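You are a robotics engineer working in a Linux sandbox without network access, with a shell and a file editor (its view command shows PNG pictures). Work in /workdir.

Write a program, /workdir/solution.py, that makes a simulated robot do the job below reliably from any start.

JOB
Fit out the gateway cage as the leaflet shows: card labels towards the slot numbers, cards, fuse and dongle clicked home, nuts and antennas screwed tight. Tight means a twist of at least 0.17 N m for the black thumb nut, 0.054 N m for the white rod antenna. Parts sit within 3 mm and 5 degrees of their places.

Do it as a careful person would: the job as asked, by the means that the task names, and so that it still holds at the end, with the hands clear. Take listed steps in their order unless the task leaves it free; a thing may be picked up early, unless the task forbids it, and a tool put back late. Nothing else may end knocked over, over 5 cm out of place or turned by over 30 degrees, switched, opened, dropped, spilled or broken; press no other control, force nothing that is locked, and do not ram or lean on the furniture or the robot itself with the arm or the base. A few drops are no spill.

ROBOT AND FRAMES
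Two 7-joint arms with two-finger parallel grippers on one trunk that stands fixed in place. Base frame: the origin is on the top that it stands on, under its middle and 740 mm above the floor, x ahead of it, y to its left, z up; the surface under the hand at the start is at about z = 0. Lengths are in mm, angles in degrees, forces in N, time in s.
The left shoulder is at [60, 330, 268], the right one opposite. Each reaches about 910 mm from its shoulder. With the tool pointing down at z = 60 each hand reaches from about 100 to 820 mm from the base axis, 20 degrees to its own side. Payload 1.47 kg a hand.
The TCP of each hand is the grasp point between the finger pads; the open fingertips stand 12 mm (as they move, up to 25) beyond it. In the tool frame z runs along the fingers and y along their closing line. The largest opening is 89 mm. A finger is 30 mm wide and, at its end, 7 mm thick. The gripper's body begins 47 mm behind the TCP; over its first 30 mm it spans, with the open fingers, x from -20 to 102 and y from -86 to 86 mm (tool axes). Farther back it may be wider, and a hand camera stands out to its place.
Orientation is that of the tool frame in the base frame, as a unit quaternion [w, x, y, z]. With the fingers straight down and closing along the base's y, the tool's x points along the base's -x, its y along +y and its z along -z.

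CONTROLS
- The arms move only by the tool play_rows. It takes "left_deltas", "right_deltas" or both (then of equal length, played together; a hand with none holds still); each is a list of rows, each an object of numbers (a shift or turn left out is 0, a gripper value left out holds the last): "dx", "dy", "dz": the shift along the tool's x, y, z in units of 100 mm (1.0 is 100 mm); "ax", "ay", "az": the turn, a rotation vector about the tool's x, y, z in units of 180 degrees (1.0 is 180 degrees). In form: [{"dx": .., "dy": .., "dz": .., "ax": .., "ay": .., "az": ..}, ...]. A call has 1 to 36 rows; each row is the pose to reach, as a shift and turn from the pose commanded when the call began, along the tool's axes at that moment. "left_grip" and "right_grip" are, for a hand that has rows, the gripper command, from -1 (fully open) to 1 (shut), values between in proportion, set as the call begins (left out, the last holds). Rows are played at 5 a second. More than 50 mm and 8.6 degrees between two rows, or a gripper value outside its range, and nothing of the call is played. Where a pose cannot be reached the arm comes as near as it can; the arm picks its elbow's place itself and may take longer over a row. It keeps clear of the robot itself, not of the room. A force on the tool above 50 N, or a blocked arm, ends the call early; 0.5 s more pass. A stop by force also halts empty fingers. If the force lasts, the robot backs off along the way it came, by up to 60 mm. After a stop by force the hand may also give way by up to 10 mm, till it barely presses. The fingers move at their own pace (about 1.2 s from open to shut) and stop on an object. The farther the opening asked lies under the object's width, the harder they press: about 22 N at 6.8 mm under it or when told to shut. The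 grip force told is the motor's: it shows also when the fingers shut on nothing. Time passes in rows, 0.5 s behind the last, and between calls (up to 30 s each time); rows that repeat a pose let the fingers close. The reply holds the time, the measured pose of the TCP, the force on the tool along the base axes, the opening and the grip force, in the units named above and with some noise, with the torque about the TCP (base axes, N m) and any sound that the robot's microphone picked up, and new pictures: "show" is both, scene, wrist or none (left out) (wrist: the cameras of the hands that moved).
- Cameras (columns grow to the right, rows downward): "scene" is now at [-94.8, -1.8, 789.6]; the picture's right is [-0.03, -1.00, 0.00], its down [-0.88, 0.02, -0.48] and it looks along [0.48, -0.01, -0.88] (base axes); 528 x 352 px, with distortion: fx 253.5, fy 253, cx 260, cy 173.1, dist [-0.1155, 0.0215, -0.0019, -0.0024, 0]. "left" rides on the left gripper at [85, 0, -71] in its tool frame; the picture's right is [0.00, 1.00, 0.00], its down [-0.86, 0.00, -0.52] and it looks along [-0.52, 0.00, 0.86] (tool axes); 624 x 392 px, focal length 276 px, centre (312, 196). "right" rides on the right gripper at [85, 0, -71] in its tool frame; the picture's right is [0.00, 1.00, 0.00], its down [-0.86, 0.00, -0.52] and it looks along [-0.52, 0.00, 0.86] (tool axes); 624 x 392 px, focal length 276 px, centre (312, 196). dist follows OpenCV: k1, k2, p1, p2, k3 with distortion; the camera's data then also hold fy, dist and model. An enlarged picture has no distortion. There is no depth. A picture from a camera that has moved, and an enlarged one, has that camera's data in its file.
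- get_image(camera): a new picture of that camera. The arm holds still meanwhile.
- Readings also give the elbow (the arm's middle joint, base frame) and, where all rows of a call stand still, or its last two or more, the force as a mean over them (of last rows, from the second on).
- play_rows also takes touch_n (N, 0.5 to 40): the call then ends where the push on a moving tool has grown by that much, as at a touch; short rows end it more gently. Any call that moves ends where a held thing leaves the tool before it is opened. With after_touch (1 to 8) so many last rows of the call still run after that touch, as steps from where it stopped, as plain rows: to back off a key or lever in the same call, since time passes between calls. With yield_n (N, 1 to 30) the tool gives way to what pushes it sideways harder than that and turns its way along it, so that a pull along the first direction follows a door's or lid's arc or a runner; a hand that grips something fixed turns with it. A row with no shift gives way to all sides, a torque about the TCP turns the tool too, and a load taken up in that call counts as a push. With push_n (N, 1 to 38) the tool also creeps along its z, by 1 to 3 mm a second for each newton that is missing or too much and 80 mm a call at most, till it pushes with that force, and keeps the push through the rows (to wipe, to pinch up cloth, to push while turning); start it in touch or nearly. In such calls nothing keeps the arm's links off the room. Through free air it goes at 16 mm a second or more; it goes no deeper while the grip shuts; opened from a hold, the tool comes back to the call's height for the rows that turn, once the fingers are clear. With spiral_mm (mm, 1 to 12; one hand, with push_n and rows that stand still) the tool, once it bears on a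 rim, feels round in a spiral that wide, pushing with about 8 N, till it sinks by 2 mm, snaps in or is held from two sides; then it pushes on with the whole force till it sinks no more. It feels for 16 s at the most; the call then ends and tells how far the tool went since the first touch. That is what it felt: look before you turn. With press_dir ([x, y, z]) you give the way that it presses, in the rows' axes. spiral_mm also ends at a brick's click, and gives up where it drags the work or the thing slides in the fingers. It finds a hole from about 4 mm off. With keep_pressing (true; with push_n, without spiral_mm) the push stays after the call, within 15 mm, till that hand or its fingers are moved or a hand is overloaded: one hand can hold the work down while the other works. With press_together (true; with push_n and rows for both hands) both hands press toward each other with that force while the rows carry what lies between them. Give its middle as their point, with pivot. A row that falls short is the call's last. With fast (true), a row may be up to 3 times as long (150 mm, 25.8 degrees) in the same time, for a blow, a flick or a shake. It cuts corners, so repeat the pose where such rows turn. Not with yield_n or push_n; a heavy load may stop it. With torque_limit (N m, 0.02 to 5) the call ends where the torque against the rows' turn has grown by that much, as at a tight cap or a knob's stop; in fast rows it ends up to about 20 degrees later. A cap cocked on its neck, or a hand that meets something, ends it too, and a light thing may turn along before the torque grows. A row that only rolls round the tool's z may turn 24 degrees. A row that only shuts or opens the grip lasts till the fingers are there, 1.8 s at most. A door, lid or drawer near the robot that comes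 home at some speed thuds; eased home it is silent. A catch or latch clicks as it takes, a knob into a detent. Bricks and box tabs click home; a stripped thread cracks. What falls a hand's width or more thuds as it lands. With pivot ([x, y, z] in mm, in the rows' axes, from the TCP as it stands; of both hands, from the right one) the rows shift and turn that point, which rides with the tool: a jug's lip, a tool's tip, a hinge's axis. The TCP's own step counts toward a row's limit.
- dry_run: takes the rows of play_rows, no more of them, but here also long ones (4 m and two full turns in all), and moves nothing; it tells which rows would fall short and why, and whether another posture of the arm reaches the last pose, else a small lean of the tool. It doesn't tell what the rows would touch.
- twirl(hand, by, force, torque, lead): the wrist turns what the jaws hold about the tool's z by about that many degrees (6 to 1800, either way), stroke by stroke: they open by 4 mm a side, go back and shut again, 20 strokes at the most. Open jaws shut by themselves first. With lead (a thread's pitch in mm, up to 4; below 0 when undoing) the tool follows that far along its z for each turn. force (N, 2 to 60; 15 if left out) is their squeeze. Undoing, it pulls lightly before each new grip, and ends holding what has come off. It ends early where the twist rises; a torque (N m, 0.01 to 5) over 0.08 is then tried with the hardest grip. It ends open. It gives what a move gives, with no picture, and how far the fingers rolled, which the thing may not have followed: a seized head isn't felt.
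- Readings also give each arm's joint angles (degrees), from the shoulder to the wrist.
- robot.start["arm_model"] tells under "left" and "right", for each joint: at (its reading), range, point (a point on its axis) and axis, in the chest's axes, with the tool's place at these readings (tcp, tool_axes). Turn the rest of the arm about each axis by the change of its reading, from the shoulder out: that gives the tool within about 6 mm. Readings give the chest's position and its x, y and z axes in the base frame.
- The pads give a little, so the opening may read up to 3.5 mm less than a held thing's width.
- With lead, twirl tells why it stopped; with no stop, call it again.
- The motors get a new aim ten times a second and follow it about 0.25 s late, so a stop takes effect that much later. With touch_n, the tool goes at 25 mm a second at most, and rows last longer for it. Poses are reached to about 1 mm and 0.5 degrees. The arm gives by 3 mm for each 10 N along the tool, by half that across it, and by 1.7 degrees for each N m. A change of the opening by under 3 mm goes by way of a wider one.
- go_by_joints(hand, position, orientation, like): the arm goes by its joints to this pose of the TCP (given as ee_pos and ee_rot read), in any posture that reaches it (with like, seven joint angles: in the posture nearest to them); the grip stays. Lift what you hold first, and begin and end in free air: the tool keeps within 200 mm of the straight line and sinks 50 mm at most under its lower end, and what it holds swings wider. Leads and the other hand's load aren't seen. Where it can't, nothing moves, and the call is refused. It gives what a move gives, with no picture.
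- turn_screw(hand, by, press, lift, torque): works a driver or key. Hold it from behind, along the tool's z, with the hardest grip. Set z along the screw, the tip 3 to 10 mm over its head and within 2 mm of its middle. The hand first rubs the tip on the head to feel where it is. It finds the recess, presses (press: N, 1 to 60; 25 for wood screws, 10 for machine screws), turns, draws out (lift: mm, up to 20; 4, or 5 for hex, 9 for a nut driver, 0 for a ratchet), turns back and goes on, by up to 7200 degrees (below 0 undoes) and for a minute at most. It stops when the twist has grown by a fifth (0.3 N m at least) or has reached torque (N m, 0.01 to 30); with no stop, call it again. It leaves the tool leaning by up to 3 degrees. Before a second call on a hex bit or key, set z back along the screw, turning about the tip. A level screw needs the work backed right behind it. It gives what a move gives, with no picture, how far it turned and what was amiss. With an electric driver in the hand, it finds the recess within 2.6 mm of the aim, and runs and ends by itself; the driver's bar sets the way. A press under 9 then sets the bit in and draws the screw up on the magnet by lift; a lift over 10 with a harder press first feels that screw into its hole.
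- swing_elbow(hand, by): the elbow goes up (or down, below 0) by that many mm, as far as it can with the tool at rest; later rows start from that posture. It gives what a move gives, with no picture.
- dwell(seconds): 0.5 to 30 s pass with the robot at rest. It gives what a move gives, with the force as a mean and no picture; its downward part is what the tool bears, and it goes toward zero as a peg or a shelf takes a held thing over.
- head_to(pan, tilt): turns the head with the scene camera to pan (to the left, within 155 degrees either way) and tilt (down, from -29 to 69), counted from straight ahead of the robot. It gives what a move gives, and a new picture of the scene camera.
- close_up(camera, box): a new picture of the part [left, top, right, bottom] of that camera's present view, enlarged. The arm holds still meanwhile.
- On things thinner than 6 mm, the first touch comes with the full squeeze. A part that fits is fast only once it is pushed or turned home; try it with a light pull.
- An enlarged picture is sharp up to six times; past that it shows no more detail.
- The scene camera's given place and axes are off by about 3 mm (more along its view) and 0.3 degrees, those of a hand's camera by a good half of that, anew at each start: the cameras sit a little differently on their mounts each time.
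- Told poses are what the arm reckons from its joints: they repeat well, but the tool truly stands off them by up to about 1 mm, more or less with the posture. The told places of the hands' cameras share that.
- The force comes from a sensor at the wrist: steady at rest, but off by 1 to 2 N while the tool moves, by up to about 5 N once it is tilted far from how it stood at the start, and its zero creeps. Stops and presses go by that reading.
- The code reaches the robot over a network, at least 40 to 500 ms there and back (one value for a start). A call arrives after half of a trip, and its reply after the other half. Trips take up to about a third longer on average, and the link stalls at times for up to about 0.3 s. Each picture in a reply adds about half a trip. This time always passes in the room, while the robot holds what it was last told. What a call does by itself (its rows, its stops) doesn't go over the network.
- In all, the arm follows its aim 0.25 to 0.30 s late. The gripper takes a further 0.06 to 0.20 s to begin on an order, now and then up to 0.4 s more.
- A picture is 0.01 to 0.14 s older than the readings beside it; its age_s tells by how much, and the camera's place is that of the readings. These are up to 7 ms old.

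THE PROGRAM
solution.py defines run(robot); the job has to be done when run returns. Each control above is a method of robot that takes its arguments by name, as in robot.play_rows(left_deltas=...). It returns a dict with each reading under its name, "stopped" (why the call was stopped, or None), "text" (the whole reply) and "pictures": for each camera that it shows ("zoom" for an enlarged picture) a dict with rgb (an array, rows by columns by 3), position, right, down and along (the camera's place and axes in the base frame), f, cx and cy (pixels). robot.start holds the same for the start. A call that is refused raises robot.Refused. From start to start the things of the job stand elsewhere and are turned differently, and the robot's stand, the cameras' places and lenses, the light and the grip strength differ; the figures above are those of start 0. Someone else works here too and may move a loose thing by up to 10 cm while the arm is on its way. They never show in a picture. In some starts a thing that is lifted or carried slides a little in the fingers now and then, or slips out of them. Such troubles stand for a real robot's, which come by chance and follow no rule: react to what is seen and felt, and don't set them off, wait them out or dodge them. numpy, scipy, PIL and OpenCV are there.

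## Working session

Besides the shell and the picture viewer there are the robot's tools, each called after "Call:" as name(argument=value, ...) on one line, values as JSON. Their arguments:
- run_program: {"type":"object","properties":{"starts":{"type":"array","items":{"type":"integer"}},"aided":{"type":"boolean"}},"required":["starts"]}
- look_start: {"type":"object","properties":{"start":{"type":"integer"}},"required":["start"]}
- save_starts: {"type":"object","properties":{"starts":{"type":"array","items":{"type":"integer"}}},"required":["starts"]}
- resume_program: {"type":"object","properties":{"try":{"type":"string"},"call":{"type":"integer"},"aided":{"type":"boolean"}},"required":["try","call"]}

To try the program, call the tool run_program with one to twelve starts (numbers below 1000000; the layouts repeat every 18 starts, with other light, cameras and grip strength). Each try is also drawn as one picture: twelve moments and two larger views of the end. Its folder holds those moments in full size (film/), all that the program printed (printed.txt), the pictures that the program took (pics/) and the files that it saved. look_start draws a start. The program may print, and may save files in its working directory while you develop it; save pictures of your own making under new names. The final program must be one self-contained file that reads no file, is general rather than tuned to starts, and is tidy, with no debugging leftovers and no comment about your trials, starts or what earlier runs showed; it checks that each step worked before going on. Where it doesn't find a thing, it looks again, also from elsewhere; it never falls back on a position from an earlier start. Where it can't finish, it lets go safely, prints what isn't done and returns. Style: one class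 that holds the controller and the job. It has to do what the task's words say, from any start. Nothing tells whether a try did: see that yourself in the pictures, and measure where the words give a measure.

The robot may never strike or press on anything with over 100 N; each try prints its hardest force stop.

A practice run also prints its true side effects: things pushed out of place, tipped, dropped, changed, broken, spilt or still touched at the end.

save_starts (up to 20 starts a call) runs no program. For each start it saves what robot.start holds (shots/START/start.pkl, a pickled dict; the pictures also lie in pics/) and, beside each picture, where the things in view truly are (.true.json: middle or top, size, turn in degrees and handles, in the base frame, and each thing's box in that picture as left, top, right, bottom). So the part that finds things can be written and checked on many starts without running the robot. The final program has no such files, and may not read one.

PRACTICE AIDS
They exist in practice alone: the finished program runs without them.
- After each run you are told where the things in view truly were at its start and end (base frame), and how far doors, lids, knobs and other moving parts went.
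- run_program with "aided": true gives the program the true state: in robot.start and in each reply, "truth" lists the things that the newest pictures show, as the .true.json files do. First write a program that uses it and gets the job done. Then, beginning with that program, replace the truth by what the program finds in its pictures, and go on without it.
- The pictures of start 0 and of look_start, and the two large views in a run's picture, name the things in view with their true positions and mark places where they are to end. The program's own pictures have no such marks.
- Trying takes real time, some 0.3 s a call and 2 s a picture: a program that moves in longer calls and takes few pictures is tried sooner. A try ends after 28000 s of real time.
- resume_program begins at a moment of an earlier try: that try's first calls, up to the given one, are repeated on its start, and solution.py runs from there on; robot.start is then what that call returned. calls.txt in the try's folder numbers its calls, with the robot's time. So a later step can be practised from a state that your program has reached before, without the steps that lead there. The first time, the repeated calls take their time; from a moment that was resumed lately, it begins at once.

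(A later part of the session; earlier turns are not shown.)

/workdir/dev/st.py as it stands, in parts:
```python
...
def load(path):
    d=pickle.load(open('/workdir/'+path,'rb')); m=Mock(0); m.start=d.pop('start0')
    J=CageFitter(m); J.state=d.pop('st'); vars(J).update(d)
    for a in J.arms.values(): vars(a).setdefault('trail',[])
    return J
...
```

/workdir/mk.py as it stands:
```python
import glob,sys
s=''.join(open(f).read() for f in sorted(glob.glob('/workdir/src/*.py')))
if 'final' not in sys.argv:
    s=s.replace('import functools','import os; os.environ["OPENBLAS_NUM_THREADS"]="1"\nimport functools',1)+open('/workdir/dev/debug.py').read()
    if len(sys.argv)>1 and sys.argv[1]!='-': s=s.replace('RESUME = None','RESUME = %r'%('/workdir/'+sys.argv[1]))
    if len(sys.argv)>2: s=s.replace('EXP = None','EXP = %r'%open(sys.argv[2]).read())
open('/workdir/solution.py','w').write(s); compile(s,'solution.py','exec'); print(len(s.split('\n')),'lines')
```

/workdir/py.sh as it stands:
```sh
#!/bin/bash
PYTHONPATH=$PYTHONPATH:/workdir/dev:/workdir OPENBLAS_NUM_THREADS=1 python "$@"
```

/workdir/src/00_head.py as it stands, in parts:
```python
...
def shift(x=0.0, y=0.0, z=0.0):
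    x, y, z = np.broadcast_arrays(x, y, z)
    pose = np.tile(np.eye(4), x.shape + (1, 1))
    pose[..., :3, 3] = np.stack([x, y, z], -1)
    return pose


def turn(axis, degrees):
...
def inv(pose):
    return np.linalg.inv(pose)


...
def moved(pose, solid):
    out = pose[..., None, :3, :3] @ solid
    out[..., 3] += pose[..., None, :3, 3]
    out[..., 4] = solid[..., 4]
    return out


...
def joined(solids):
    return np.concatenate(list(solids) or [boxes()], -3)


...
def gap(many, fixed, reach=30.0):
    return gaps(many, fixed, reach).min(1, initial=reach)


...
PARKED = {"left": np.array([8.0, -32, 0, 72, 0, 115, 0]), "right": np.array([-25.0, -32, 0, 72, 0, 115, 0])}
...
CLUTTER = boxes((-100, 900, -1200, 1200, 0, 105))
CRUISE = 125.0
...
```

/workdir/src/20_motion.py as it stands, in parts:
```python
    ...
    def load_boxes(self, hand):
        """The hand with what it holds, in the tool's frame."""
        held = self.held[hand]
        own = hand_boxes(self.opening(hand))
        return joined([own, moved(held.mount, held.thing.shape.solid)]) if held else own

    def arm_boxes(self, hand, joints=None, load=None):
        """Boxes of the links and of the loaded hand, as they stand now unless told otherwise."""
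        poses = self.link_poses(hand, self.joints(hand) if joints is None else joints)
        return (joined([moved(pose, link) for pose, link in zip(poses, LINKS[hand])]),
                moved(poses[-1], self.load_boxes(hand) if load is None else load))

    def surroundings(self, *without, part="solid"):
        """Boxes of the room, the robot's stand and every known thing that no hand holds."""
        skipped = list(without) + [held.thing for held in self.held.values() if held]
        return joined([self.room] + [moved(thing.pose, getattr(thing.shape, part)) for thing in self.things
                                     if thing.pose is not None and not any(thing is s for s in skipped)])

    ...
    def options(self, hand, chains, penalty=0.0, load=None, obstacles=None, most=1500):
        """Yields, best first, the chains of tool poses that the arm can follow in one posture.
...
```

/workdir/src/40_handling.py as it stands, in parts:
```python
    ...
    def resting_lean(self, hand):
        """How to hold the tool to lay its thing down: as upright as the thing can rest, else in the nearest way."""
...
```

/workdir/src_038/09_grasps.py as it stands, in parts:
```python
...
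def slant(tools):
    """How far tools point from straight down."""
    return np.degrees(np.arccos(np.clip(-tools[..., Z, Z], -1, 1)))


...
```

```bash
cd /workdir && cat src/30_looking.py; cat src/09_grasps.py
```

```text
    # ------------------------------------------------------------ looking

    def size_up_room(self):
        """Finds the table's edges, which have walls, a pinboard and a shelf beside them, and the leaflet."""
        pictures = [straightened(self.call("head_to", pan=pan, tilt=58)["pictures"]["scene"]) for pan in (40, 0, -40)]
        self.table = low, high = table_corners(pictures)
        self.room = joined([boxes((-900, 1200, -1500, 1500, -50, 0), (-900, 1200, high[Y] - 5, 1500, 0, 1500),
                                  (high[X], 1200, -1500, 1500, 0, 1500), (high[X] - 15, 1200, -1500, 1500, 400, 1500),
                                  (low[X] + 200, 1200, -1500, low[Y] - 35, 0, 1500)),
                            grown(moved(leaflet_pose(pictures, low, high), LEAFLET.solid), 8),
                            grown(joined([MAST, self.columns]), 3)])

    def snap(self, hand, points=None, margin=10.0):
        """A picture from a hand's camera, enlarged round the points if there are any."""
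        if points is None:
            picture = self.call("get_image", camera=hand)["pictures"][hand]
        else:
            self.call("dwell", seconds=0.5)
            whole = self.robot.start["pictures"][hand]
            size = np.array(whole["rgb"].shape[1::-1])
            local = placed(inv(self.tool(hand) @ HAND_CAMERA), points)
            scale = whole["f"] / np.maximum(local[:, Z:], 30)
            uv = [whole["cx"], whole["cy"]] + scale * local[:, :2]
            low, high = np.clip((uv - margin * scale).min(0), 0, size), np.clip((uv + margin * scale).max(0), 0, size)
            half = size / 2 * np.clip(((high - low) / size).max(), 0.2, 0.98)
            middle = np.clip((low + high) / 2, half, size - half)
            box = np.round([middle - half, middle + half]).astype(int).ravel().tolist()
            picture = self.call("close_up", camera=hand, box=box)["pictures"]["zoom"]
        blockers = joined([moved(self.tool(hand), grown(finger_boxes(self.opening(hand)), 0.7)),
                           *self.arm_boxes(OTHER[hand])])
        return Record(hand=hand, picture=picture, blockers=blockers)

    def view_of(self, shot):
        arm = self.arms[shot.hand]
        if arm.gains is None:
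            arm.gains = white_balance([shot.picture, self.robot.start["pictures"][shot.hand]])
        return make_view(shot.picture, camera_pose(shot.picture) @ arm.camera_error, arm.gains, shot.blockers)

    def view_thing(self, hand, thing, margin=10.0, any_colour=False):
        """An enlarged view of a thing; close to the hand its edges may count whatever shade and sheen make of them."""
        view = self.view_of(self.snap(hand, placed(thing.pose, thing.shape.edges.point), margin))
        view.edge_colours |= any_colour * (2 ** len(COLOURS) - 1)
        return view

    def aim_camera(self, target, eyes, penalty, worst=150.0):
        """Brings a camera to the best of the eye points, facing the target; gives its hand, or None."""
        cameras = shift(*eyes.T)
        cameras[:, :3, :3] = Rotation.from_rotvec(np.pi * unit(unit(target - eyes) + [1e-6, 0, 1])).as_matrix()
        rolls = np.array([turn(Z, roll) @ turn(X, -pitch) for roll in range(0, 360, 30) for pitch in (3, 14)])
        chains = (cameras[:, None] @ rolls @ inv(HAND_CAMERA)).reshape(-1, 1, 4, 4)
        for hand in HANDS[::1 if target[Y] > 0 else -1]:
            options = self.options(hand, chains, np.repeat(penalty, len(rolls)))
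            options = list(itertools.islice(itertools.takewhile(lambda option: option.cost < worst, options), 17))
            if options:
                self.park(OTHER[hand])
                if self.take_up(options):
                    return hand
        return None

    def survey(self, low, high):
        """Pictures from above of a part of the table."""
        xs, ys = (np.linspace(low[k], high[k], int((high[k] - low[k]) / 175) + 2) for k in (X, Y))
        offsets = np.array([(x, y, 340) for x in (-170, -85, 0, 85) for y in (-100, 0, 100)], float)
        shots = []
        for row, y in enumerate(ys):
            for x in xs[::1 if row % 2 else -1]:
                target = np.array([x, y, 0])
                hand = self.aim_camera(target, target + offsets, 0.25 * norm(offsets[:, :2]), 75)
                if hand:
                    shots.append(self.snap(hand))
        return shots

    def close_views(self, thing, count):
        """Enlarged views of a thing from directions that differ and show much of it."""
        middle, views = middle_of(thing), []
        tilt, heading, distance = (values.ravel() for values in np.meshgrid(
            (10, 24, 36), range(0, 360, 30), np.array([245, 295]) + max(thing.shape.radius - 80, 0)))
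        directions = (turn(Z, heading) @ turn(Y, tilt))[:, :3, Z]
        eyes = middle + distance[:, None] * directions
        points = placed(thing.pose, self.random.permutation(thing.shape.edges.point)[:80])
        others = self.surroundings(thing, part="opaque")
        penalty = np.array([70 * hidden(eye, points, others).mean() for eye in eyes]) + 15 * (tilt < 20) + 0.1 * distance - 24
        penalty += self.random.uniform(0, 12, len(eyes))
        for _ in range(count):
            hand = self.aim_camera(middle, eyes, penalty)
            if hand:
                views.append(self.view_thing(hand, thing, 14))
                penalty += 120 * np.maximum(directions @ unit(views[-1].eye - middle) - 0.7, 0)
        return views

    def right_way_round(self, thing, pose, proof, others):
        """The pose of a card or a tray, or its half turn, by all that was seen of it so far."""
        if thing.kind.endswith(("card", "tray")):
            thing.facing += np.subtract(*[telltales(thing, turned, proof, others) for turned in pose @ turn(Z, [0, 180])])
            pose, thing.facing = pose @ turn(Z, 180 * (thing.facing < 0)), min(abs(thing.facing), 20)
        return pose

    def judge(self, thing, views, slack, scales):
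        """Fits a thing to views from where it is thought to be; a small one that fits badly may have tumbled."""
        shape, others = thing.shape, self.surroundings(thing, part="opaque")
        proof = evidence(shape, views, middle_of(thing), shape.radius + 12)
        best = fit(shape, thing.pose, proof, others, slack, scales, 1500)
        if thing.kind in SMALL and scales[0] > 2 and best.score < 0.7:
            tumbles = twist(np.pad(Rotation.random(60, self.random).as_rotvec(), ((0, 0), (3, 0))))
            best = max([best] + [fit(shape, pose, proof, others, (8, 8, 8, 20, 20, 20), scales, 400)
                                 for pose in best.pose @ shift(*shape.centre) @ tumbles @ shift(*-shape.centre)],
                       key=lambda result: merit(shape, result, views, others) + 0.05 * (result is best))
        best.merit = merit(shape, best, views, others)
        best.pose = self.right_way_round(thing, best.pose, proof, others)
        return best

    def inspect(self, thing):
        """Looks closely where a thing is thought to be; corrects its pose and gives the views, if it is there."""
        views = self.close_views(thing, 2)
        result = self.judge(thing, views, loose_slack(thing.kind), (5, 2.5, 1.2, 0.6, 0.3))
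        if result.merit < (FAIR_IF_SMALL if thing.kind in SMALL else FAIR) or foot(thing.shape, result.pose) < -5:
            return None
        thing.pose = result.pose
        return views

    def pick_out(self, thing, volume, views):
        """Settles on the likeliest place of a thing in a survey, after a closer look where that is in doubt."""
        others, refuted = self.surroundings(thing), []
        twins = [placed(self.seat_of(twin) if twin.fitted else twin.pose, twin.shape.centre[None])[0] for twin in self.things
                 if twin.kind == thing.kind and twin is not thing and (twin.fitted or twin.pose is not None)]

        def apart_from(places):
            return all(norm(middle_of(thing) - place) > 8 for place in places)

        for candidate in candidates(thing, volume, views, others):
            thing.pose, thing.facing = candidate.pose, 0.0
            if candidate.merit > 0.15 and len(refuted) < 4 and apart_from(refuted + twins):
                refuted.append(middle_of(thing))
                if thing.kind in LEVEL:
                    thing.pose = levelled(self.judge(thing, views, loose_slack(thing.kind), (2, 1)).pose)
                if thing.kind in LEVEL or candidate.merit > SURE or self.inspect(thing) and apart_from(twins):
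                    return True
        thing.pose = None
        return False

    def volume_of(self, views, low, high):
        return look_volume(views, *np.clip([low, high], *self.table + [[15], [-15]]), self.surroundings(part="opaque"))

    def find_cage(self, views):
        known = self.cage.pose
        if not self.pick_out(self.cage, self.volume_of(views, *self.table), views):
            self.cage.pose = known
            raise RuntimeError("the cage isn't to be seen")
        self.cage_moved = False

    def find_all(self, shots):
        """Finds anew, in a survey of the whole table, all things that show."""
        views = [self.view_of(shot) for shot in shots]
        loose = self.trays + sorted((thing for thing in self.steps if not thing.fitted),
                                    key=lambda thing: PLAINEST_FIRST.index(thing.kind))
        known = [thing.pose for thing in loose]
        for thing in loose:
            thing.pose = None
        self.find_cage(views)
        for _, group in itertools.groupby(zip(loose, known), lambda pair: pair[0].kind in SMALL):
            volume = self.volume_of(views, *self.table)
            for thing, pose in group:
                thing.pose = pose
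                self.pick_out(thing, volume, views)

    def calibrate(self, hand):
        """Finds how a camera sits on its hand, from views of the cage as the wrist rolls."""
        over = shift(*self.cage.pose[:2, 3], 215) @ turn(Z, np.arange(0, 360, 30)) @ turn(X, 180)
        chains = np.vstack([shift(x, 0, z) @ over for x in (0, -40, 40) for z in (0, 40)])[:, None]
        sweep = boxes((-115, 115, -115, 115, -130, -60), (-60, 60, -60, 60, -60, 25))
        self.park(OTHER[hand])
        for option in itertools.islice(self.options(hand, chains, np.repeat([0, 5, 5, 10, 5, 10], 12), sweep), 1):
            views = [self.view_thing(hand, self.cage) for roll in (-150, -90, -30, 30, 90, 150)
                     if self.travel(hand, np.append(option.joints[0][:6], roll))]
            self.arms[hand].camera_error, self.cage.pose = mount_error(
                CAGE, levelled(self.cage.pose), evidence(CAGE, views), boxes(), (5, 5, 0.5, 0.1, 0.1, 3))

    def take_stock(self):
        """Surveys the table, calibrates the cameras and finds all things that show."""
        self.size_up_room()
        for hand in HANDS:
            self.grip(hand, 0)
        shots = self.survey(*self.table + [[130, 170], [-130, -170]])
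        for hand, arm in self.arms.items():
            arm.gains = white_balance([shot.picture for shot in shots if shot.hand == hand] + [self.robot.start["pictures"][hand]])
        self.find_cage([self.view_of(shot) for shot in shots])
        for hand in HANDS:
            self.calibrate(hand)
        self.find_all(shots)

    def search_table(self):
        self.find_all(self.survey(*self.table + [[110], [-110]] + self.random.uniform(-30, 30, (2, 2))))

    def search_around(self, thing):
        """Searches the part of the table where a thing last was; tells whether it is there."""
        centre, thing.pose = middle_of(thing)[:2], None
        shots = self.survey(*np.clip([centre - 110, centre + 110], *self.table + [[110], [-110]]))
        views = [self.view_of(shot) for shot in shots]
        return self.pick_out(thing, self.volume_of(views, centre - 240, centre + 240), views)

    def locate(self, thing):
        """Close views of a thing: where it was, else around there, else anywhere on the table."""
        for last in (False, True):
            for twin in self.steps:
                if thing.pose is None and twin.kind == thing.kind:
                    thing.pose, twin.pose = twin.pose, None
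            views = thing.pose is not None and (self.inspect(thing) or self.search_around(thing) and self.inspect(thing))
            if views:
                return views
            if not last:
                self.search_table()
        raise RuntimeError(f"the {thing.name} isn't to be seen")


# ---------------------------------------------------------------- ways to hold the things

def handhold(frame, width, half, cost=0.0, least=90.0):
    """Two opposite faces. The fingers close along the frame's y and best come along its z."""
    return Record(frame=frame, width=width, half=half, cost=cost, least=least)


def handholds(kind):
    above, beside = turn(X, 180), turn(Y, 90) @ turn(Z, 90)
    if kind in ROUND:
        middle, width, half = {"nut": (11.5, 23.7, 6.5), "fuse": (23, 14, 11), "antenna": (33, 12.6, 31)}[kind]
        return [handhold(shift(z=middle) @ above, width, (4, half), least=50)]
    if kind == "dongle":
        return [handhold(shift(z=27) @ turn(Z, 90) @ above, 9, (8, 17)), handhold(shift(z=27) @ above, 18, (4, 17), 8, 55)]
    if kind == "lock bar":
        return [handhold(shift(x, 0, 4.3) @ turn(X, roll), width, (15, half), 0.4 * abs(x), 150)
                for x in (-45, 0, 45) for roll, width, half in ((180, 14.2, 4.3), (90, 8.6, 7.1))]
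    middle, width = (1.2, 2.4) if "card" in kind else (-33, 70.4) if kind == "fan" else (-34.2, 67.5)
    return [handhold(shift(z=11.5) @ above, 30, (4.5 if kind == "filter" else 6, 8.5), least=70),
            *[handhold(shift(0, 42 * end, middle) @ beside, width, (14, 4.6 if kind == "filter" else 11.5),
                       20 * (end > 0 and "card" in kind)) for end in SIDES]]


def hands_at(tools, widths, spare, back=0.0):
    """Boxes of hands at tool poses, shut on the widths, opened by spare, and so drawn back."""
    widths, index = np.unique(np.broadcast_to(widths, len(tools)), return_inverse=True)
    opened = [hand_boxes(min(width + spare, WIDE_OPEN)) for width in widths]
    swept = [joined([finger_boxes(width)[::5], hand] + [moved(shift(z=-back), hand)] * (back > 0))
             for width, hand in zip(widths, opened)]
    return moved(tools, np.array(swept)[index])


@functools.cache
def grasps_of(kind):
    """The tool poses in a thing's frame whose pads cover enough of a handhold.

    Each has a width, a cost and a further cost as the grasp that fits the thing. A thin plate may
    be pinched askew: it settles between the pads as it is lifted. The grasps of a round thing
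    repeat, turned about its axis, after the first distinct ones.
    """
    rows = []
    for hold in handholds(kind):
        angle, side, depth = (values.ravel() for values in np.meshgrid(
            np.arange(-180, 180, 15), (0, -4, 4, -8, 8, -13, 13, -19, 19, -26, 26), (5.5, 7, 8.5, 10, 12, 14, 17, 20)))
        face = np.array([(x, 0, z) for x in spread(hold.half[0], 0.5) for z in spread(hold.half[1], 0.5)])
        local = placed(inv(turn(Y, angle) @ shift(side)), face)
        along = np.where(abs(local[..., X]) < 15, local[..., Z], 1e3)
        tips = along.min(1) - 0.25 + depth
        area = 0.25 * (along < np.minimum(tips, 99)[:, None]).sum(1)
        angle, side, depth, tips, area = (values[area >= hold.least] for values in (angle, side, depth, tips, area))
        pads, to_tcp = hold.frame @ turn(Y, angle) @ shift(side, 0, tips - 4), shift(z=4 - fingertip(hold.width))
        cost = hold.cost + 30 * hold.least / np.minimum(area, 2.6 * hold.least) + 0.2 * abs(side) + 0.05 * depth
        lean = np.where(hold.frame[Z, Z] < -0.9, abs(angle), 180)
        final = np.where(lean <= 45, 0.035 * lean ** 2 + 40 * (kind in TIGHT) * (lean + abs(side) > 0), np.inf)
        for skew, flip in itertools.product((0, -12, 12, -22, 22) if hold.width < 5 else (0,), turn(Z, [0, 180])):
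            poses = pads @ turn(X, skew) @ to_tcp @ flip
            free = gap(hands_at(poses, hold.width + 6 + abs(skew) / 3, 8 - abs(skew) / 3), SHAPES[kind].solid) > 1.3
            rows.append([values[free] for values in (poses, pads @ to_tcp @ flip, np.full(len(cost), hold.width),
                                                     cost + 2.5 * abs(skew), final)])
    poses, settled, width, cost, final = map(np.concatenate, zip(*rows))
    spins = turn(Z, np.arange(0, 180, 15 if kind in ROUND else 180))[:, None]
    return Record(poses=np.vstack(spins @ poses), settled=np.vstack(spins @ settled), width=np.tile(width, len(spins)),
                  cost=np.tile(cost, len(spins)), final=final)


def one_grasp(grasps, index, spare):
    return Record(pose=grasps.poses[index], settled=grasps.settled[index], width=grasps.width[index],
                  opening=min(grasps.width[index] + spare, WIDE_OPEN))


def sharing_costs(grasps, index, pose, width):
    """How cramped some grasps are by another hand's grasp of the same thing; infinite where they clash."""
    cost = np.full(len(index), np.inf)
    across = abs(grasps.poses[index, :3, Z] @ pose[:3, Z] + 0.1) < 0.65
    if across.any():
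        room = gap(hands_at(grasps.poses[index[across]], grasps.width[index[across]], 10), hands_at(pose[None], width, 8)[0], 5)
        cost[across] = np.where(room > 1, (5 - room) ** 2, np.inf)
    return cost


def passing_costs(grasps, index, finals):
    """What it costs, from some grasps, for the other hand to take the thing in one of its final grasps."""
    cost, finals = np.full(len(finals), np.inf), finals + grasps.cost
    order = np.argsort(finals)[:np.isfinite(finals).sum()]
    for k in order[np.unique(np.geomspace(1, len(order), 40).astype(int)) - 1] if len(order) else ():
        index = index[cost[index] > finals[k] + 5]
        cost[index] = np.minimum(cost[index], finals[k] + sharing_costs(grasps, index, grasps.poses[k], grasps.width[k]))
    return cost


def like_turns(kind, step=15):
    """The turns about its own z that leave a thing the same."""
    return turn(Z, np.arange(0, 360, step if kind in ROUND else 360 if "card" in kind else 180))


def slant(tools):
    """How far tools point from straight down."""
    return np.degrees(np.arccos(np.clip(-tools[..., Z, Z], -1, 1)))


def lowest_point(solid):
    return (solid[..., Z, 3] - dot(abs(solid[..., Z, :3]), solid[..., 4])).min(-1)


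def middle_of(thing):
    return placed(thing.pose, thing.shape.centre[None])[0]


def levelled(pose):
    return shift(*pose[:2, 3]) @ turn(Z, np.degrees(np.arctan2(pose[Y, X] - pose[X, Y], pose[X, X] + pose[Y, Y])))
```

```bash
cd /workdir && cat lg.sh; W=230 ./lg.sh 043_start0 395 432; grep SAY runs/043_start0/log.txt | cut -c1-160
```

```text
#!/bin/bash
# lg.sh RUN [from [to]] : compact log
awk -v a=${2:-0} -v b=${3:-99999} '($1+0>=a && $1+0<=b)' /workdir/runs/$1/log.txt | sed -E 's/ +/ /g; s/\[ /[/g; s/ \]/]/g; s/-?0\. /0 /g; s/\. ([0-9-])/ \1/g; s/-?0\.\]/0]/g; s/\[0 0 0 0 0 0\]//; s/ Tz -?0\.0[0-9]?//; s/\{\}//; s/ \| *$//; s/(left|right)_grip.: (-?[0-9]\.[0-9]{1,2})[0-9]*/g\2/; s/ \. play//' | tr -d "'" | cut -c1-${W:-230}
395 796 r  {g1.0} @ [42.7 84.6 29.6] F [0.8 -0.5 2.5] w 22.2 21.7
396 798 r [-5.1 0 -8.6 0 0 0] {touch_n: 6} @ [41.9 84.1 38.5] F [-0.2 0 -0.1] w 22.2 21.7
397 802 r [-15.1 -0.2 -25.9 0 0 0] {touch_n: 20} @ [41.9 84 68.6] F [0.1 0.2 -0.2] w 22.2 22.1
398 804 r [-43.9 -0.4 -75.2 0 0 0]  @ [41.2 84.1 155.8] F [-0.2 0 0.3] w 22.2 22.1
400 805 HOLD nut 2 score 0.96 n 85 fc 0 [-0.5 0.1 -0.9 -0.2 0.4 -0.5]
401 808 . go_b r [53 3 25 116 -4 79 11.]  @ [156.4 57.2 200.2] F [0 -0.1 -0.1] w 22.2 22.1
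402 810 . go_b r [75 2 6 128 -19 76 -29.]  @ [183.7 -2.9 154.3] F [0 0.3 0.3] w 22.2 21.5
403 815 SAY the nut 2 slipped out of the fingers
404 817 r [-44.5 -0.1 -74.9 0 0 0]  @ [184.3 -1.8 153.4] F [-0.2 0.1 0.1] w 0.0 16.0
405 818 . go_b r [76 -4 4 131 -13 68 -34.]  @ [171.2 19.7 164.5] F [0 0.2 0.1] w 0.0 16.3
408 822 . go_b r [60 -2 -10 131 16 69 -15.]  @ [247.4 -18.3 159.6] F [-0.2 0.1 0] w 0.0 16.5
410 823 JUDGE nut 2 2 merit 0.79 score 0.83 n 227 at [178.3 4.5 10.5] up 0.06 fc 0 moved [-8.7 13 13.2 -87.4 -13.1 37.]
410 823 PICK nut 2 503 left cost 306 w 23.7 37.7 [1.2 4.3 11.5] [0.3 1 0] [69.9 3 0 151.7 0.8 28.8 10.7]
411 832 . go_b r [-25 -32 0 72 0 115 -15.]  @ [263.2 -423.9 664.5] F [0 0.2 0] w 0.0 16.4
412 834 l  {g0.15} @ [281.2 299.2 665.2] F [0.1 0.3 0.2] w 37.8 0.1
413 836 . go_b l [68 -16 2 145 1 55 10]  @ [177.9 3.6 160.1] F [0.5 0.4 0] w 37.8 0.0
414 841 l [5.7 -0.2 94.5 0 -0.2 0] {touch_n: 8} @ [179.4 4.1 65.5] F [0.5 0.4 -0.1] w 37.8 0.0
416 842 JUDGE nut 2 3 merit 0.72 score 0.75 n 364 at [178.1 5 11.8] up 0.04 fc 0 moved [-0.4 -1.4 0.6 -0.8 1 0]
416 842 JUDGE nut 2 1 merit 0.65 score 0.70 n 137 at [178 5.4 11.9] up 0.03 fc 0 moved [0.2 -0.2 0.4 -0.8 -0.6 0]
417 844 l [-2.3 0.9 6.7 0.1 1.9 0] {touch_n: 8} @ [177.4 5.9 59.1] F [-0.1 0.7 0] w 37.8 0.1
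418 846 l [-0.2 0 27.3 0 0 0] {touch_n: 5} @ [176.1 6.7 32.] F [0.6 0.2 -0.1] w 37.8 0.1
419 848 l [0.2 -0.8 0.1 0 0 0]  @ [177.7 6.9 32.] F [0.3 0.5 -0.1] w 37.8 0.0
420 849 l  {g1.0} @ [177.7 6.9 32.] F [-0.1 0.2 0] w 21.8 21.8
421 851 l [-0.3 0 -10 0 0 0] {touch_n: 6} @ [177.6 7.4 41.4] F [0.5 0.6 -0.2] w 21.8 22.0
422 854 l [-1 -0.1 -30 0 0 0] {touch_n: 20} @ [177.5 7.1 71.9] F [0.3 0.3 0] w 21.8 22.0
423 856 l [-2.9 -0.4 -87.8 0 0 0]  @ [177.3 6.9 159.3] F [0.4 0.3 -0.5] w 21.8 21.8
425 857 HOLD nut 2 score 0.69 n 105 fc 0 [0 0 -0.3 -0.1 6.7 -1.3]
425 857 SAY there is no place to put the nut 2 down
425 857 SAY there is no place to put the nut 2 down
425 857 SAY there is no place to put the nut 2 down
426 867 l [3.7 0.5 114.7 0 0 0] {touch_n: 5} @ [177.7 7.3 44.8] F [0.2 0.6 0.2] w 21.8 22.0
427 870 l [0.9 0.6 25 0 0 0] {touch_n: 3} @ [177.4 7.6 32.2] F [0.3 -0.1 0.4] w 21.8 22.0 | row 10 (left hand): TOUCH 
428 871 l  {g0.28} @ [177.4 7.6 32.2] F [0 0.5 0.2] w 31.2 0.0
429 873 l [0 0 -35 0 0 0]  @ [177.6 6.1 67.1] F [0 0.3 0.1] w 31.2 0.1
430 875 l [-2.7 -0.4 -82.6 0 0 0]  @ [177.8 6.1 149.3] F [0.3 0.3 -0.1] w 31.2 0.1
431 877 . go_b l [69 -14 3 140 -2 61 -18.]  @ [178.6 -0.5 176.7] F [0 0.5 0] w 31.2 0.1
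161 305 SAY plant (50, -55)
188 370 SAY fetch
220 425 SAY there was no way to grasp the nut 2
253 501 SAY True
253 501 SAY plant (70, -20)
278 558 SAY fetch
309 624 SAY True
309 624 SAY plant (30, 75)
341 694 SAY fetch
368 748 SAY there was no way to grasp the nut 2
403 815 SAY the nut 2 slipped out of the fingers
425 857 SAY there is no place to put the nut 2 down
425 857 SAY there is no place to put the nut 2 down
425 857 SAY there is no place to put the nut 2 down
459 937 SAY True
```

```bash
cd /workdir && cat dev/debug.py; cat dev/st.py; ls runs/043_start0 | head -30; cat dev/x11.py
```

```text
# ======== development only
import os, pickle, time, traceback
cv2.setNumThreads(1)
np.set_printoptions(precision=1, suppress=True, linewidth=200)
DEG = np.array([1, 1, 1, 57.3, 57.3, 57.3])
def _overlay(v, shape, pose, others):
    im = (255 * (v.rgb / 255.) ** .8).astype(np.uint8)
    i, P, m = outline(shape, pose, v.eye, joined([others, v.blockers]))
    for u in project(v, placed(pose, P))[0]:
        if abs(u).max() < 3000: cv2.circle(im, (int(u[0] * 16), int(u[1] * 16)), 12, (255, 0, 255), -1, cv2.LINE_AA, 4)
    return im
class Debug(CageFitter):
    n = 0
    def log(s, *a):
        with open('log.txt', 'a') as f: print(s.n, '%.0f' % s.state['time'], *a, file=f)
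    def say(s, t):
        s.log('SAY', t)
        if str(t).startswith(('not done', 'the cage is fitted')): print(str(t)[:60])
    def call(s, control, **k):
        s.n += 1
        try: r = super().call(control, **k)
        except s.robot.Refused as e: s.log('REFUSED', control, np.round(k.get('like', 0)), str(e)[:40]); raise
        h = k.get('hand') or ('left' if 'left_deltas' in k else 'right' if 'right_deltas' in k else None)
        extra = [l for l in r['text'].split('\n') if l and not l.startswith(('time', 'left_', 'right_', 'chest', 'head', 'left joints allow', 'right joints allow')) and l != r['stopped']]
        if h:
            a = {x: y for x, y in k.items() if x not in ('hand', 'position', 'orientation', 'like', 'press_dir') and 'deltas' not in x}
            d = np.array(list(k[h + '_deltas'][-1].values())) * [100, 100, 100, 180, 180, 180] if control == 'play_rows' else s.joints(h).round()
            s.log(' .', control[:4], h[0], d, a, '@', s.tool(h)[:3, 3], 'F', s.force(h), 'w', s.state[h + '_gripper_width'], s.state[h + '_finger_force'], 'Tz', s.state[h + '_torque'][2], '|', (r['stopped'] or '').split('; the comm')[0].replace('the force on the tool changed by as much as was asked', 'TOUCH').replace('stopped in ', ''), extra or '', s.force(OTHER[h]) if norm(s.force(OTHER[h])) > 8 else '')
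        if TORQUE and control == 'twirl' and 'torque asked' in str(r['stopped']) and s.now.name in ('nut 2', 'antenna of slot 7'):
            def T(d, **k):
                q = CageFitter.call(s, 'play_rows', show='wrist', **{h + '_deltas': [{'az': d / 180}] * 3}, **k); s.n += 1
                near = [t for t in q['truth'] if s.now.kind in t['name'] and norm(np.array(t['centre'][:2]) - s.tool(h)[:2, 3]) < 10]
                return '%.0f:%s:%.2f%s' % (np.degrees(np.arctan2(s.tool(h)[1, 0], s.tool(h)[0, 0])), near[0]['yaw'] if near else '?', q[h + '_torque'][2], q.get('heard', ''))
            curve = [T(0), T(0, **{h + '_grip': 1})] + [T(2) for i in range(12)]
            s.log('CURVE', s.now.name, *curve)
        elif any('ound' in l for l in extra): s.log(' .', control, extra)
        return r
    def view_of(s, shot):
        v = super().view_of(shot); v.rgb = shot.picture['rgb']; v.gains = s.arms[shot.hand].gains; return v
    def event(s, tag, thing, views, **k):
        V = [dict(png=cv2.imencode('.png', v.rgb)[1], f=v.f, cx=v.centre[0] + .5, cy=v.centre[1] + .5, pose=v.pose, gains=v.gains, blockers=v.blockers) for v in views]
        os.makedirs('ev', exist_ok=True)
        pickle.dump(dict(kind=thing.kind, views=V, others=s.surroundings(thing, part='opaque'), **k), open('ev/%04d_%s%d.pkl' % (s.n, tag, len(V)), 'wb'))
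    def draw(s, tag, views, thing, pose):
        os.makedirs('dbg', exist_ok=True)
        if views: cv2.imwrite('dbg/%04d_%s_%s.jpg' % (s.n, tag, thing.kind[:3]), np.hstack([_overlay(v, thing.shape, pose, s.surroundings(thing, part='opaque')) for v in views[-3:]])[..., ::-1])
    def judge(s, thing, views, slack, scales):
        f = thing.facing; r = super().judge(thing, views, slack, scales)
        if thing.kind != 'cage' or r.score < .55: s.event('J', thing, views, prior=thing.pose, pose=r.pose, slack=slack, scales=scales)
        s.log('JUDGE', thing.name, len(views), 'merit %.2f score %.2f n %d' % (r.merit, r.score, r.total), 'at', placed(r.pose, thing.shape.centre[None])[0], 'up %.2f' % r.pose[2, 2], 'fc %.0f' % thing.facing, 'moved', untwist(inv(thing.pose) @ r.pose) * DEG)
        s.draw('j%d' % len(views), views, thing, r.pose); return r
    def check_hold(s, hand):
        held = s.held[hand]; m = held.mount
        try: super().check_hold(hand)
        finally:
          if hasattr(held, 'view') and s.held[hand]:
            s.event('H', held.thing, [held.view], prior=s.tool(hand) @ m, pose=s.tool(hand) @ held.mount, tool=s.tool(hand), width=held.width)
            r = fit(held.thing.shape, s.tool(hand) @ held.mount, evidence(held.thing.shape, [held.view]), s.surroundings(part='opaque'), (.001,) * 6, (.2,), 1500)
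            s.log('HOLD', held.thing.name, 'score %.2f n %d fc %.0f' % (r.score, r.total, held.thing.facing), untwist(shift(z=-16) @ held.mount @ inv(m) @ shift(z=16)) * DEG); s.draw('hold', [held.view], held.thing, r.pose)
    def calibrate(s, hand):
        super().calibrate(hand); s.log('CAL', hand, (untwist(s.arms[hand].camera_error) * DEG * 10), s.cage.pose[:3, 3])
    def dump(s):
        d = {k: v for k, v in vars(s).items() if k not in ('robot', 'state') and not callable(v)}
        d['start0'] = s.robot.start; d['st'] = {k: v for k, v in s.state.items() if k != 'pictures'}
        pickle.dump(d, open('state%04d.pkl' % s.n, 'wb')); s.log('DUMP cpu %.0f' % time.process_time())
    def fit_part(s, thing):
        s.now = thing; s.dump(); s.log('PART', thing.name); return super().fit_part(thing)
    def press(s, hand, force, *a, **k):
        r = super().press(hand, force, *a, **k); s.off(hand); return r
    def lower(s, hand, height, **k):
        r = super().lower(hand, height, **k); s.off(hand); return r
    def off(s, h):
        if not s.held[h]: return
        t = s.held[h].thing; t.pose = s.tool(h) @ s.held[h].mount
        s.log('  OFF', untwist(inv(s.nearest_seat(t)) @ t.pose) * DEG)
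    def pick_options(s, thing):
        o = super().pick_options(thing)
        s.log('PICK', thing.name, len(o), *([o[0].hand, 'cost %.0f' % o[0].cost, 'w', o[0].grasp.width, o[0].grasp.opening, (o[0].grasp.pose @ shift(z=fingertip(o[0].grasp.width)))[:3, 3], o[0].grasp.pose[:3, 2], o[0].joints[1]] if o else []))
        return o
RESUME = None
TORQUE = False
EXP = None
def run(robot):
    if RESUME:
        d = pickle.load(open(RESUME, 'rb')); now = dict(robot.start); robot.start.update(d.pop('start0'))
        job = Debug(robot); job.state = {**d.pop('st'), **now}; vars(job).update(d)
        job.take_stock = lambda: None
        fresh = Debug(robot)
        for a in job.arms.values(): vars(a).setdefault('trail', [])
        if len(job.room) == 15:
            low, high = job.table
            job.room = joined([job.room[:6], boxes((high[X] - 15, 1200, -1500, 1500, 400, 1500)), grown(joined([MAST, job.columns]), 3)])
        for t, u in zip(job.things, fresh.things): vars(t).update({**vars(u), **{k: v for k, v in vars(t).items() if k not in ('seat', 'entry') and (k != 'shape' or t.kind == 'cage')}})
    else: job = Debug(robot)
    try: exec(EXP, {**globals(), 'job': job, 's': job}) if EXP else job.work()
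    except BaseException: job.log(traceback.format_exc()); print(traceback.format_exc()[-300:])
    job.dump()
import sys,pickle,time
sys.path.insert(0,'/workdir'); sys.path.insert(0,'/workdir/dev')
from mock2 import *
def load(path):
    d=pickle.load(open('/workdir/'+path,'rb')); m=Mock(0); m.start=d.pop('start0')
    J=CageFitter(m); J.state=d.pop('st'); vars(J).update(d)
    for a in J.arms.values(): vars(a).setdefault('trail',[])
    return J
def show(J):
    for t in J.things: print(t.name, None if t.pose is None else (middle_of(t).round(), round(t.pose[2,2],2), round(np.degrees(np.arctan2(t.pose[1,1],t.pose[0,1]))-90)), 'F' if t.fitted else '')
def newroom(J):
    low,high=J.table; n=4 if len(J.room)==15 else 5
    J.room=joined([boxes((-900, 1200, -1500, 1500, -50, 0), (-900, 1200, high[Y] - 5, 1500, 0, 1500),
                                  (high[X], 1200, -1500, 1500, 0, 1500), (high[X] - 15, 1200, -1500, 1500, 400, 1500),
                                  (low[X] + 200, 1200, -1500, low[Y] - 35, 0, 1500)),J.room[n:n+2],grown(joined([MAST] + [moved(shift(*arm.shoulder), COLUMN) for arm in J.arms.values()]), 3)])
calls.txt
dbg
ev
film
film.png
log.txt
pics
printed.txt
solution.py
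state0459.pkl
s.take_stock()
t=min((t for t in s.steps if t.kind=='nut' and t.pose is not None),key=lambda t:t.pose[2,3]+0.01*abs(t.pose[1,3])); s.now=t
spots=[(65,35),(78,0),(128,270)] if s.cage.pose[1,3]<-100 else [(50,-55),(70,-20),(30,75)]
def plant(xy):
    views=s.locate(t); here=t.pose
    t.pose=shift(*xy); o=s.pick_options(t)[0]; t.pose=here; h=o.hand
    tools=here@turn(Z,np.arange(0,360,15))@o.grasp.pose
    tools=tools[gap(hands_at(tools,24,14,25),s.surroundings(t)[1:],5)>3]
    s.park(OTHER[h]); s.grip(h,38)
    p=s.take_up(s.options(h,np.stack([shift(z=130)@tools@shift(z=-35),tools],1)))
    s.glide(h,p.poses[1]@shift(z=-35),pace=10,touch_n=8)
    g=inv(here)@p.poses[1]; s.seize(h,t,Record(pose=g,settled=g,width=23.7,opening=38)); s.lift(h)
    assert s.travel(h,o.joints[0])
    s.glide(h,o.poses[1]@shift(z=-35),pace=10,touch_n=8); s.glide(h,shift(z=.5)@o.poses[1],pace=3,touch_n=5); s.let_go(h,35); s.rise(h)
def fetch():
    t.tries+=1; h=s.pick_up(t); s.lift(h); s.put_down(h)
for xy in spots:
    s.log('SAY plant',xy); t.tries=0
    if s.persist(plant,xy): s.log('SAY fetch'); s.log('SAY',s.persist(fetch))
```

```bash
cd /workdir && python mk.py && cat dev/mock2.py | head -60; cat > dev/t40.py <<'E'
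from st import *
J=load('runs/043_start0/state0459.pkl')
e=pickle.load(open('/workdir/runs/043_start0/ev/0425_H1.pkl','rb'))
t=[t for t in J.steps if t.name=='nut 2'][0]
J.held['left']=Record(thing=t,mount=inv(e['tool'])@e['pose'],width=e['width'],idle=0)
J.state['left_gripper_width']=21.8
L=J.resting_lean('left'); print(slant(L), L.round(2), (L@J.held['left'].mount).round(2))
hand='left'; low,high=J.table
spots = shift(*np.mgrid[low[X] + 140:high[X] - 200:25, low[Y] + 290:high[Y] - 290:25]).reshape(-1, 1, 4, 4)
spots = np.vstack(spots @ turn(Z, np.arange(0, 360, 90)))
tools=spots@L
room = gap(moved(tools, J.load_boxes(hand)), J.surroundings()[1:], 60)
cost = np.where(room > 8, 2 * (60 - room), np.inf)
print(np.isfinite(cost).sum(), len(cost))
ch=np.stack([shift(z=CRUISE) @ tools, tools], 1)
print(len(list(J.options(hand,ch,cost))), len(list(J.options(hand,ch,cost,most=20000))))
for dz in (5,10,20,30):
    ob=joined([J.surroundings(), moved(shift(z=-dz),CLUTTER), *J.arm_boxes('right',PARKED['right'])])
    print(dz,len(list(J.options(hand,ch,cost,obstacles=ob))))
E
./py.sh dev/t40.py
```

```text
2105 lines
"""kinematic check of the planning with true poses"""
import sys,os,pickle,time
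sys.path.insert(0,'/workdir')
from solution import *
class Mock:
    class Refused(Exception): pass
    def __init__(s,n): s.start=pickle.load(open(f'/workdir/shots/{n}/start.pkl','rb'))
    def go_by_joints(s,hand,position,orientation,like):
        return {hand+'_ee_pos':position,hand+'_ee_rot':orientation,hand+'_joint angles':like,'stopped':None}
RM=pickle.load(open('/workdir/data/room.pkl','rb'))
import solution
def setup(n):
    J=CageFitter(Mock(n)); lo,hi,L=RM[n]; L=shift(-3,0,4)@L@turn(Y,54-LEAFLET_SLOPE)
    solution.table_corners=lambda p:np.array([lo,hi]); solution.leaflet_pose=lambda *a:L; solution.straightened=lambda p:p
    J.robot.head_to=lambda **k:{'pictures':{'scene':0}}; J.size_up_room()
    G=pickle.load(open(f'/workdir/data/gt{n}.pkl','rb'))
    for t in J.things:
        for i,g in enumerate(G):
            if g[0]==t.kind: t.pose=G.pop(i)[1]; break
    ox,oy=round((lo[0]+50)/50)*50,round((lo[1]+756)/50)*50
    J.trays[0].pose=shift(356+ox,225+oy)@turn(Z,-90);J.trays[1].pose=shift(356+ox,-345+oy)@turn(Z,-90)
    b=J.steps[9]; b.pose=shift(z=11.5)@levelled(b.pose)
    return J
def put(J,h,q):
    p=J.link_poses(h,q)[-1]; J.state.update(J.robot.go_by_joints(h,p[:3,3],np.roll(Rotation.from_matrix(p[:3,:3]).as_quat(),1),q))
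def plan_all(J,n):
    out=[]; t0=time.time()
    for t in J.steps:
        if t.pose is None: continue
        try:
            O=J.pick_options(t)
            for o in O[:80:8]:
                J.park(OTHER[o.hand]); J.state[o.hand+'_gripper_width']=o.grasp.opening
                if J.travel(o.hand,o.joints[0]): break
            else: raise RuntimeError('NOPICK%d'%(len(O)))
            h=o.hand; put(J,h,o.joints[2]); J.held[h]=Record(thing=t,mount=inv(o.grasp.settled),width=o.grasp.width); J.state[h+'_gripper_width']=o.grasp.width; tag=h[0]+'%.0f'%o.cost+'f'*int(o.joints[1][5]<0)
            if not J.ready_to_fit(h):
                for a,b,g in itertools.islice(J.meetings(h),0,20,5):
                    J.state[b.hand+'_gripper_width']=g.opening
                    if J.travel(h,a.joints[0]) and J.travel(b.hand,b.joints[0]): break
                else: raise RuntimeError('NOMEET '+tag)
                put(J,h,a.joints[1]);put(J,b.hand,b.joints[1]);J.held[h]=None;J.held[b.hand]=Record(thing=t,mount=inv(g.pose),width=g.width);J.park(h);h=b.hand;tag+='>%.0f'%(a.cost+b.cost)
            elif slant(o.grasp.pose)>1: tag+='/%.0f'%slant(o.grasp.pose)
            J.rise=lambda h:0; J.carry_over(h)
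            if t.kind in TIGHT:
                J.held[h]=None; t.pose=J.seat_of(t)@shift(z=4); O=J.pick_options(t); tag+='T'+(O[0].hand[0]+'%.0f'%O[0].cost if O else '!!')
        except RuntimeError as e: tag='!!%s %s'%(e,middle_of(t).round())
        out.append(t.kind[:3]+':'+tag); J.held=dict.fromkeys(HANDS); t.pose=None; t.fitted=True; J.cage.shape=combined(J.cage.shape,t.shape,t.seat)
    print(n,' '.join(out),'t%.0f'%(time.time()-t0),flush=True)
if __name__=='__main__':
  for n in map(int,sys.argv[1:]): plan_all(setup(n),n)
42.0 [[ 0.7 -0.  -0.7 11.2]
 [-0.  -1.   0.   0. ]
 [-0.7  0.  -0.7 30.3]
 [ 0.   0.   0.   1. ]] [[-0.1 -0.6 -0.8  7.3]
 [ 1.  -0.3  0.  -0. ]
 [-0.2 -0.8  0.6  8.9]
 [ 0.   0.   0.   1. ]]
143 2376
0 0
5 51
10 157
20 217
30 247
```

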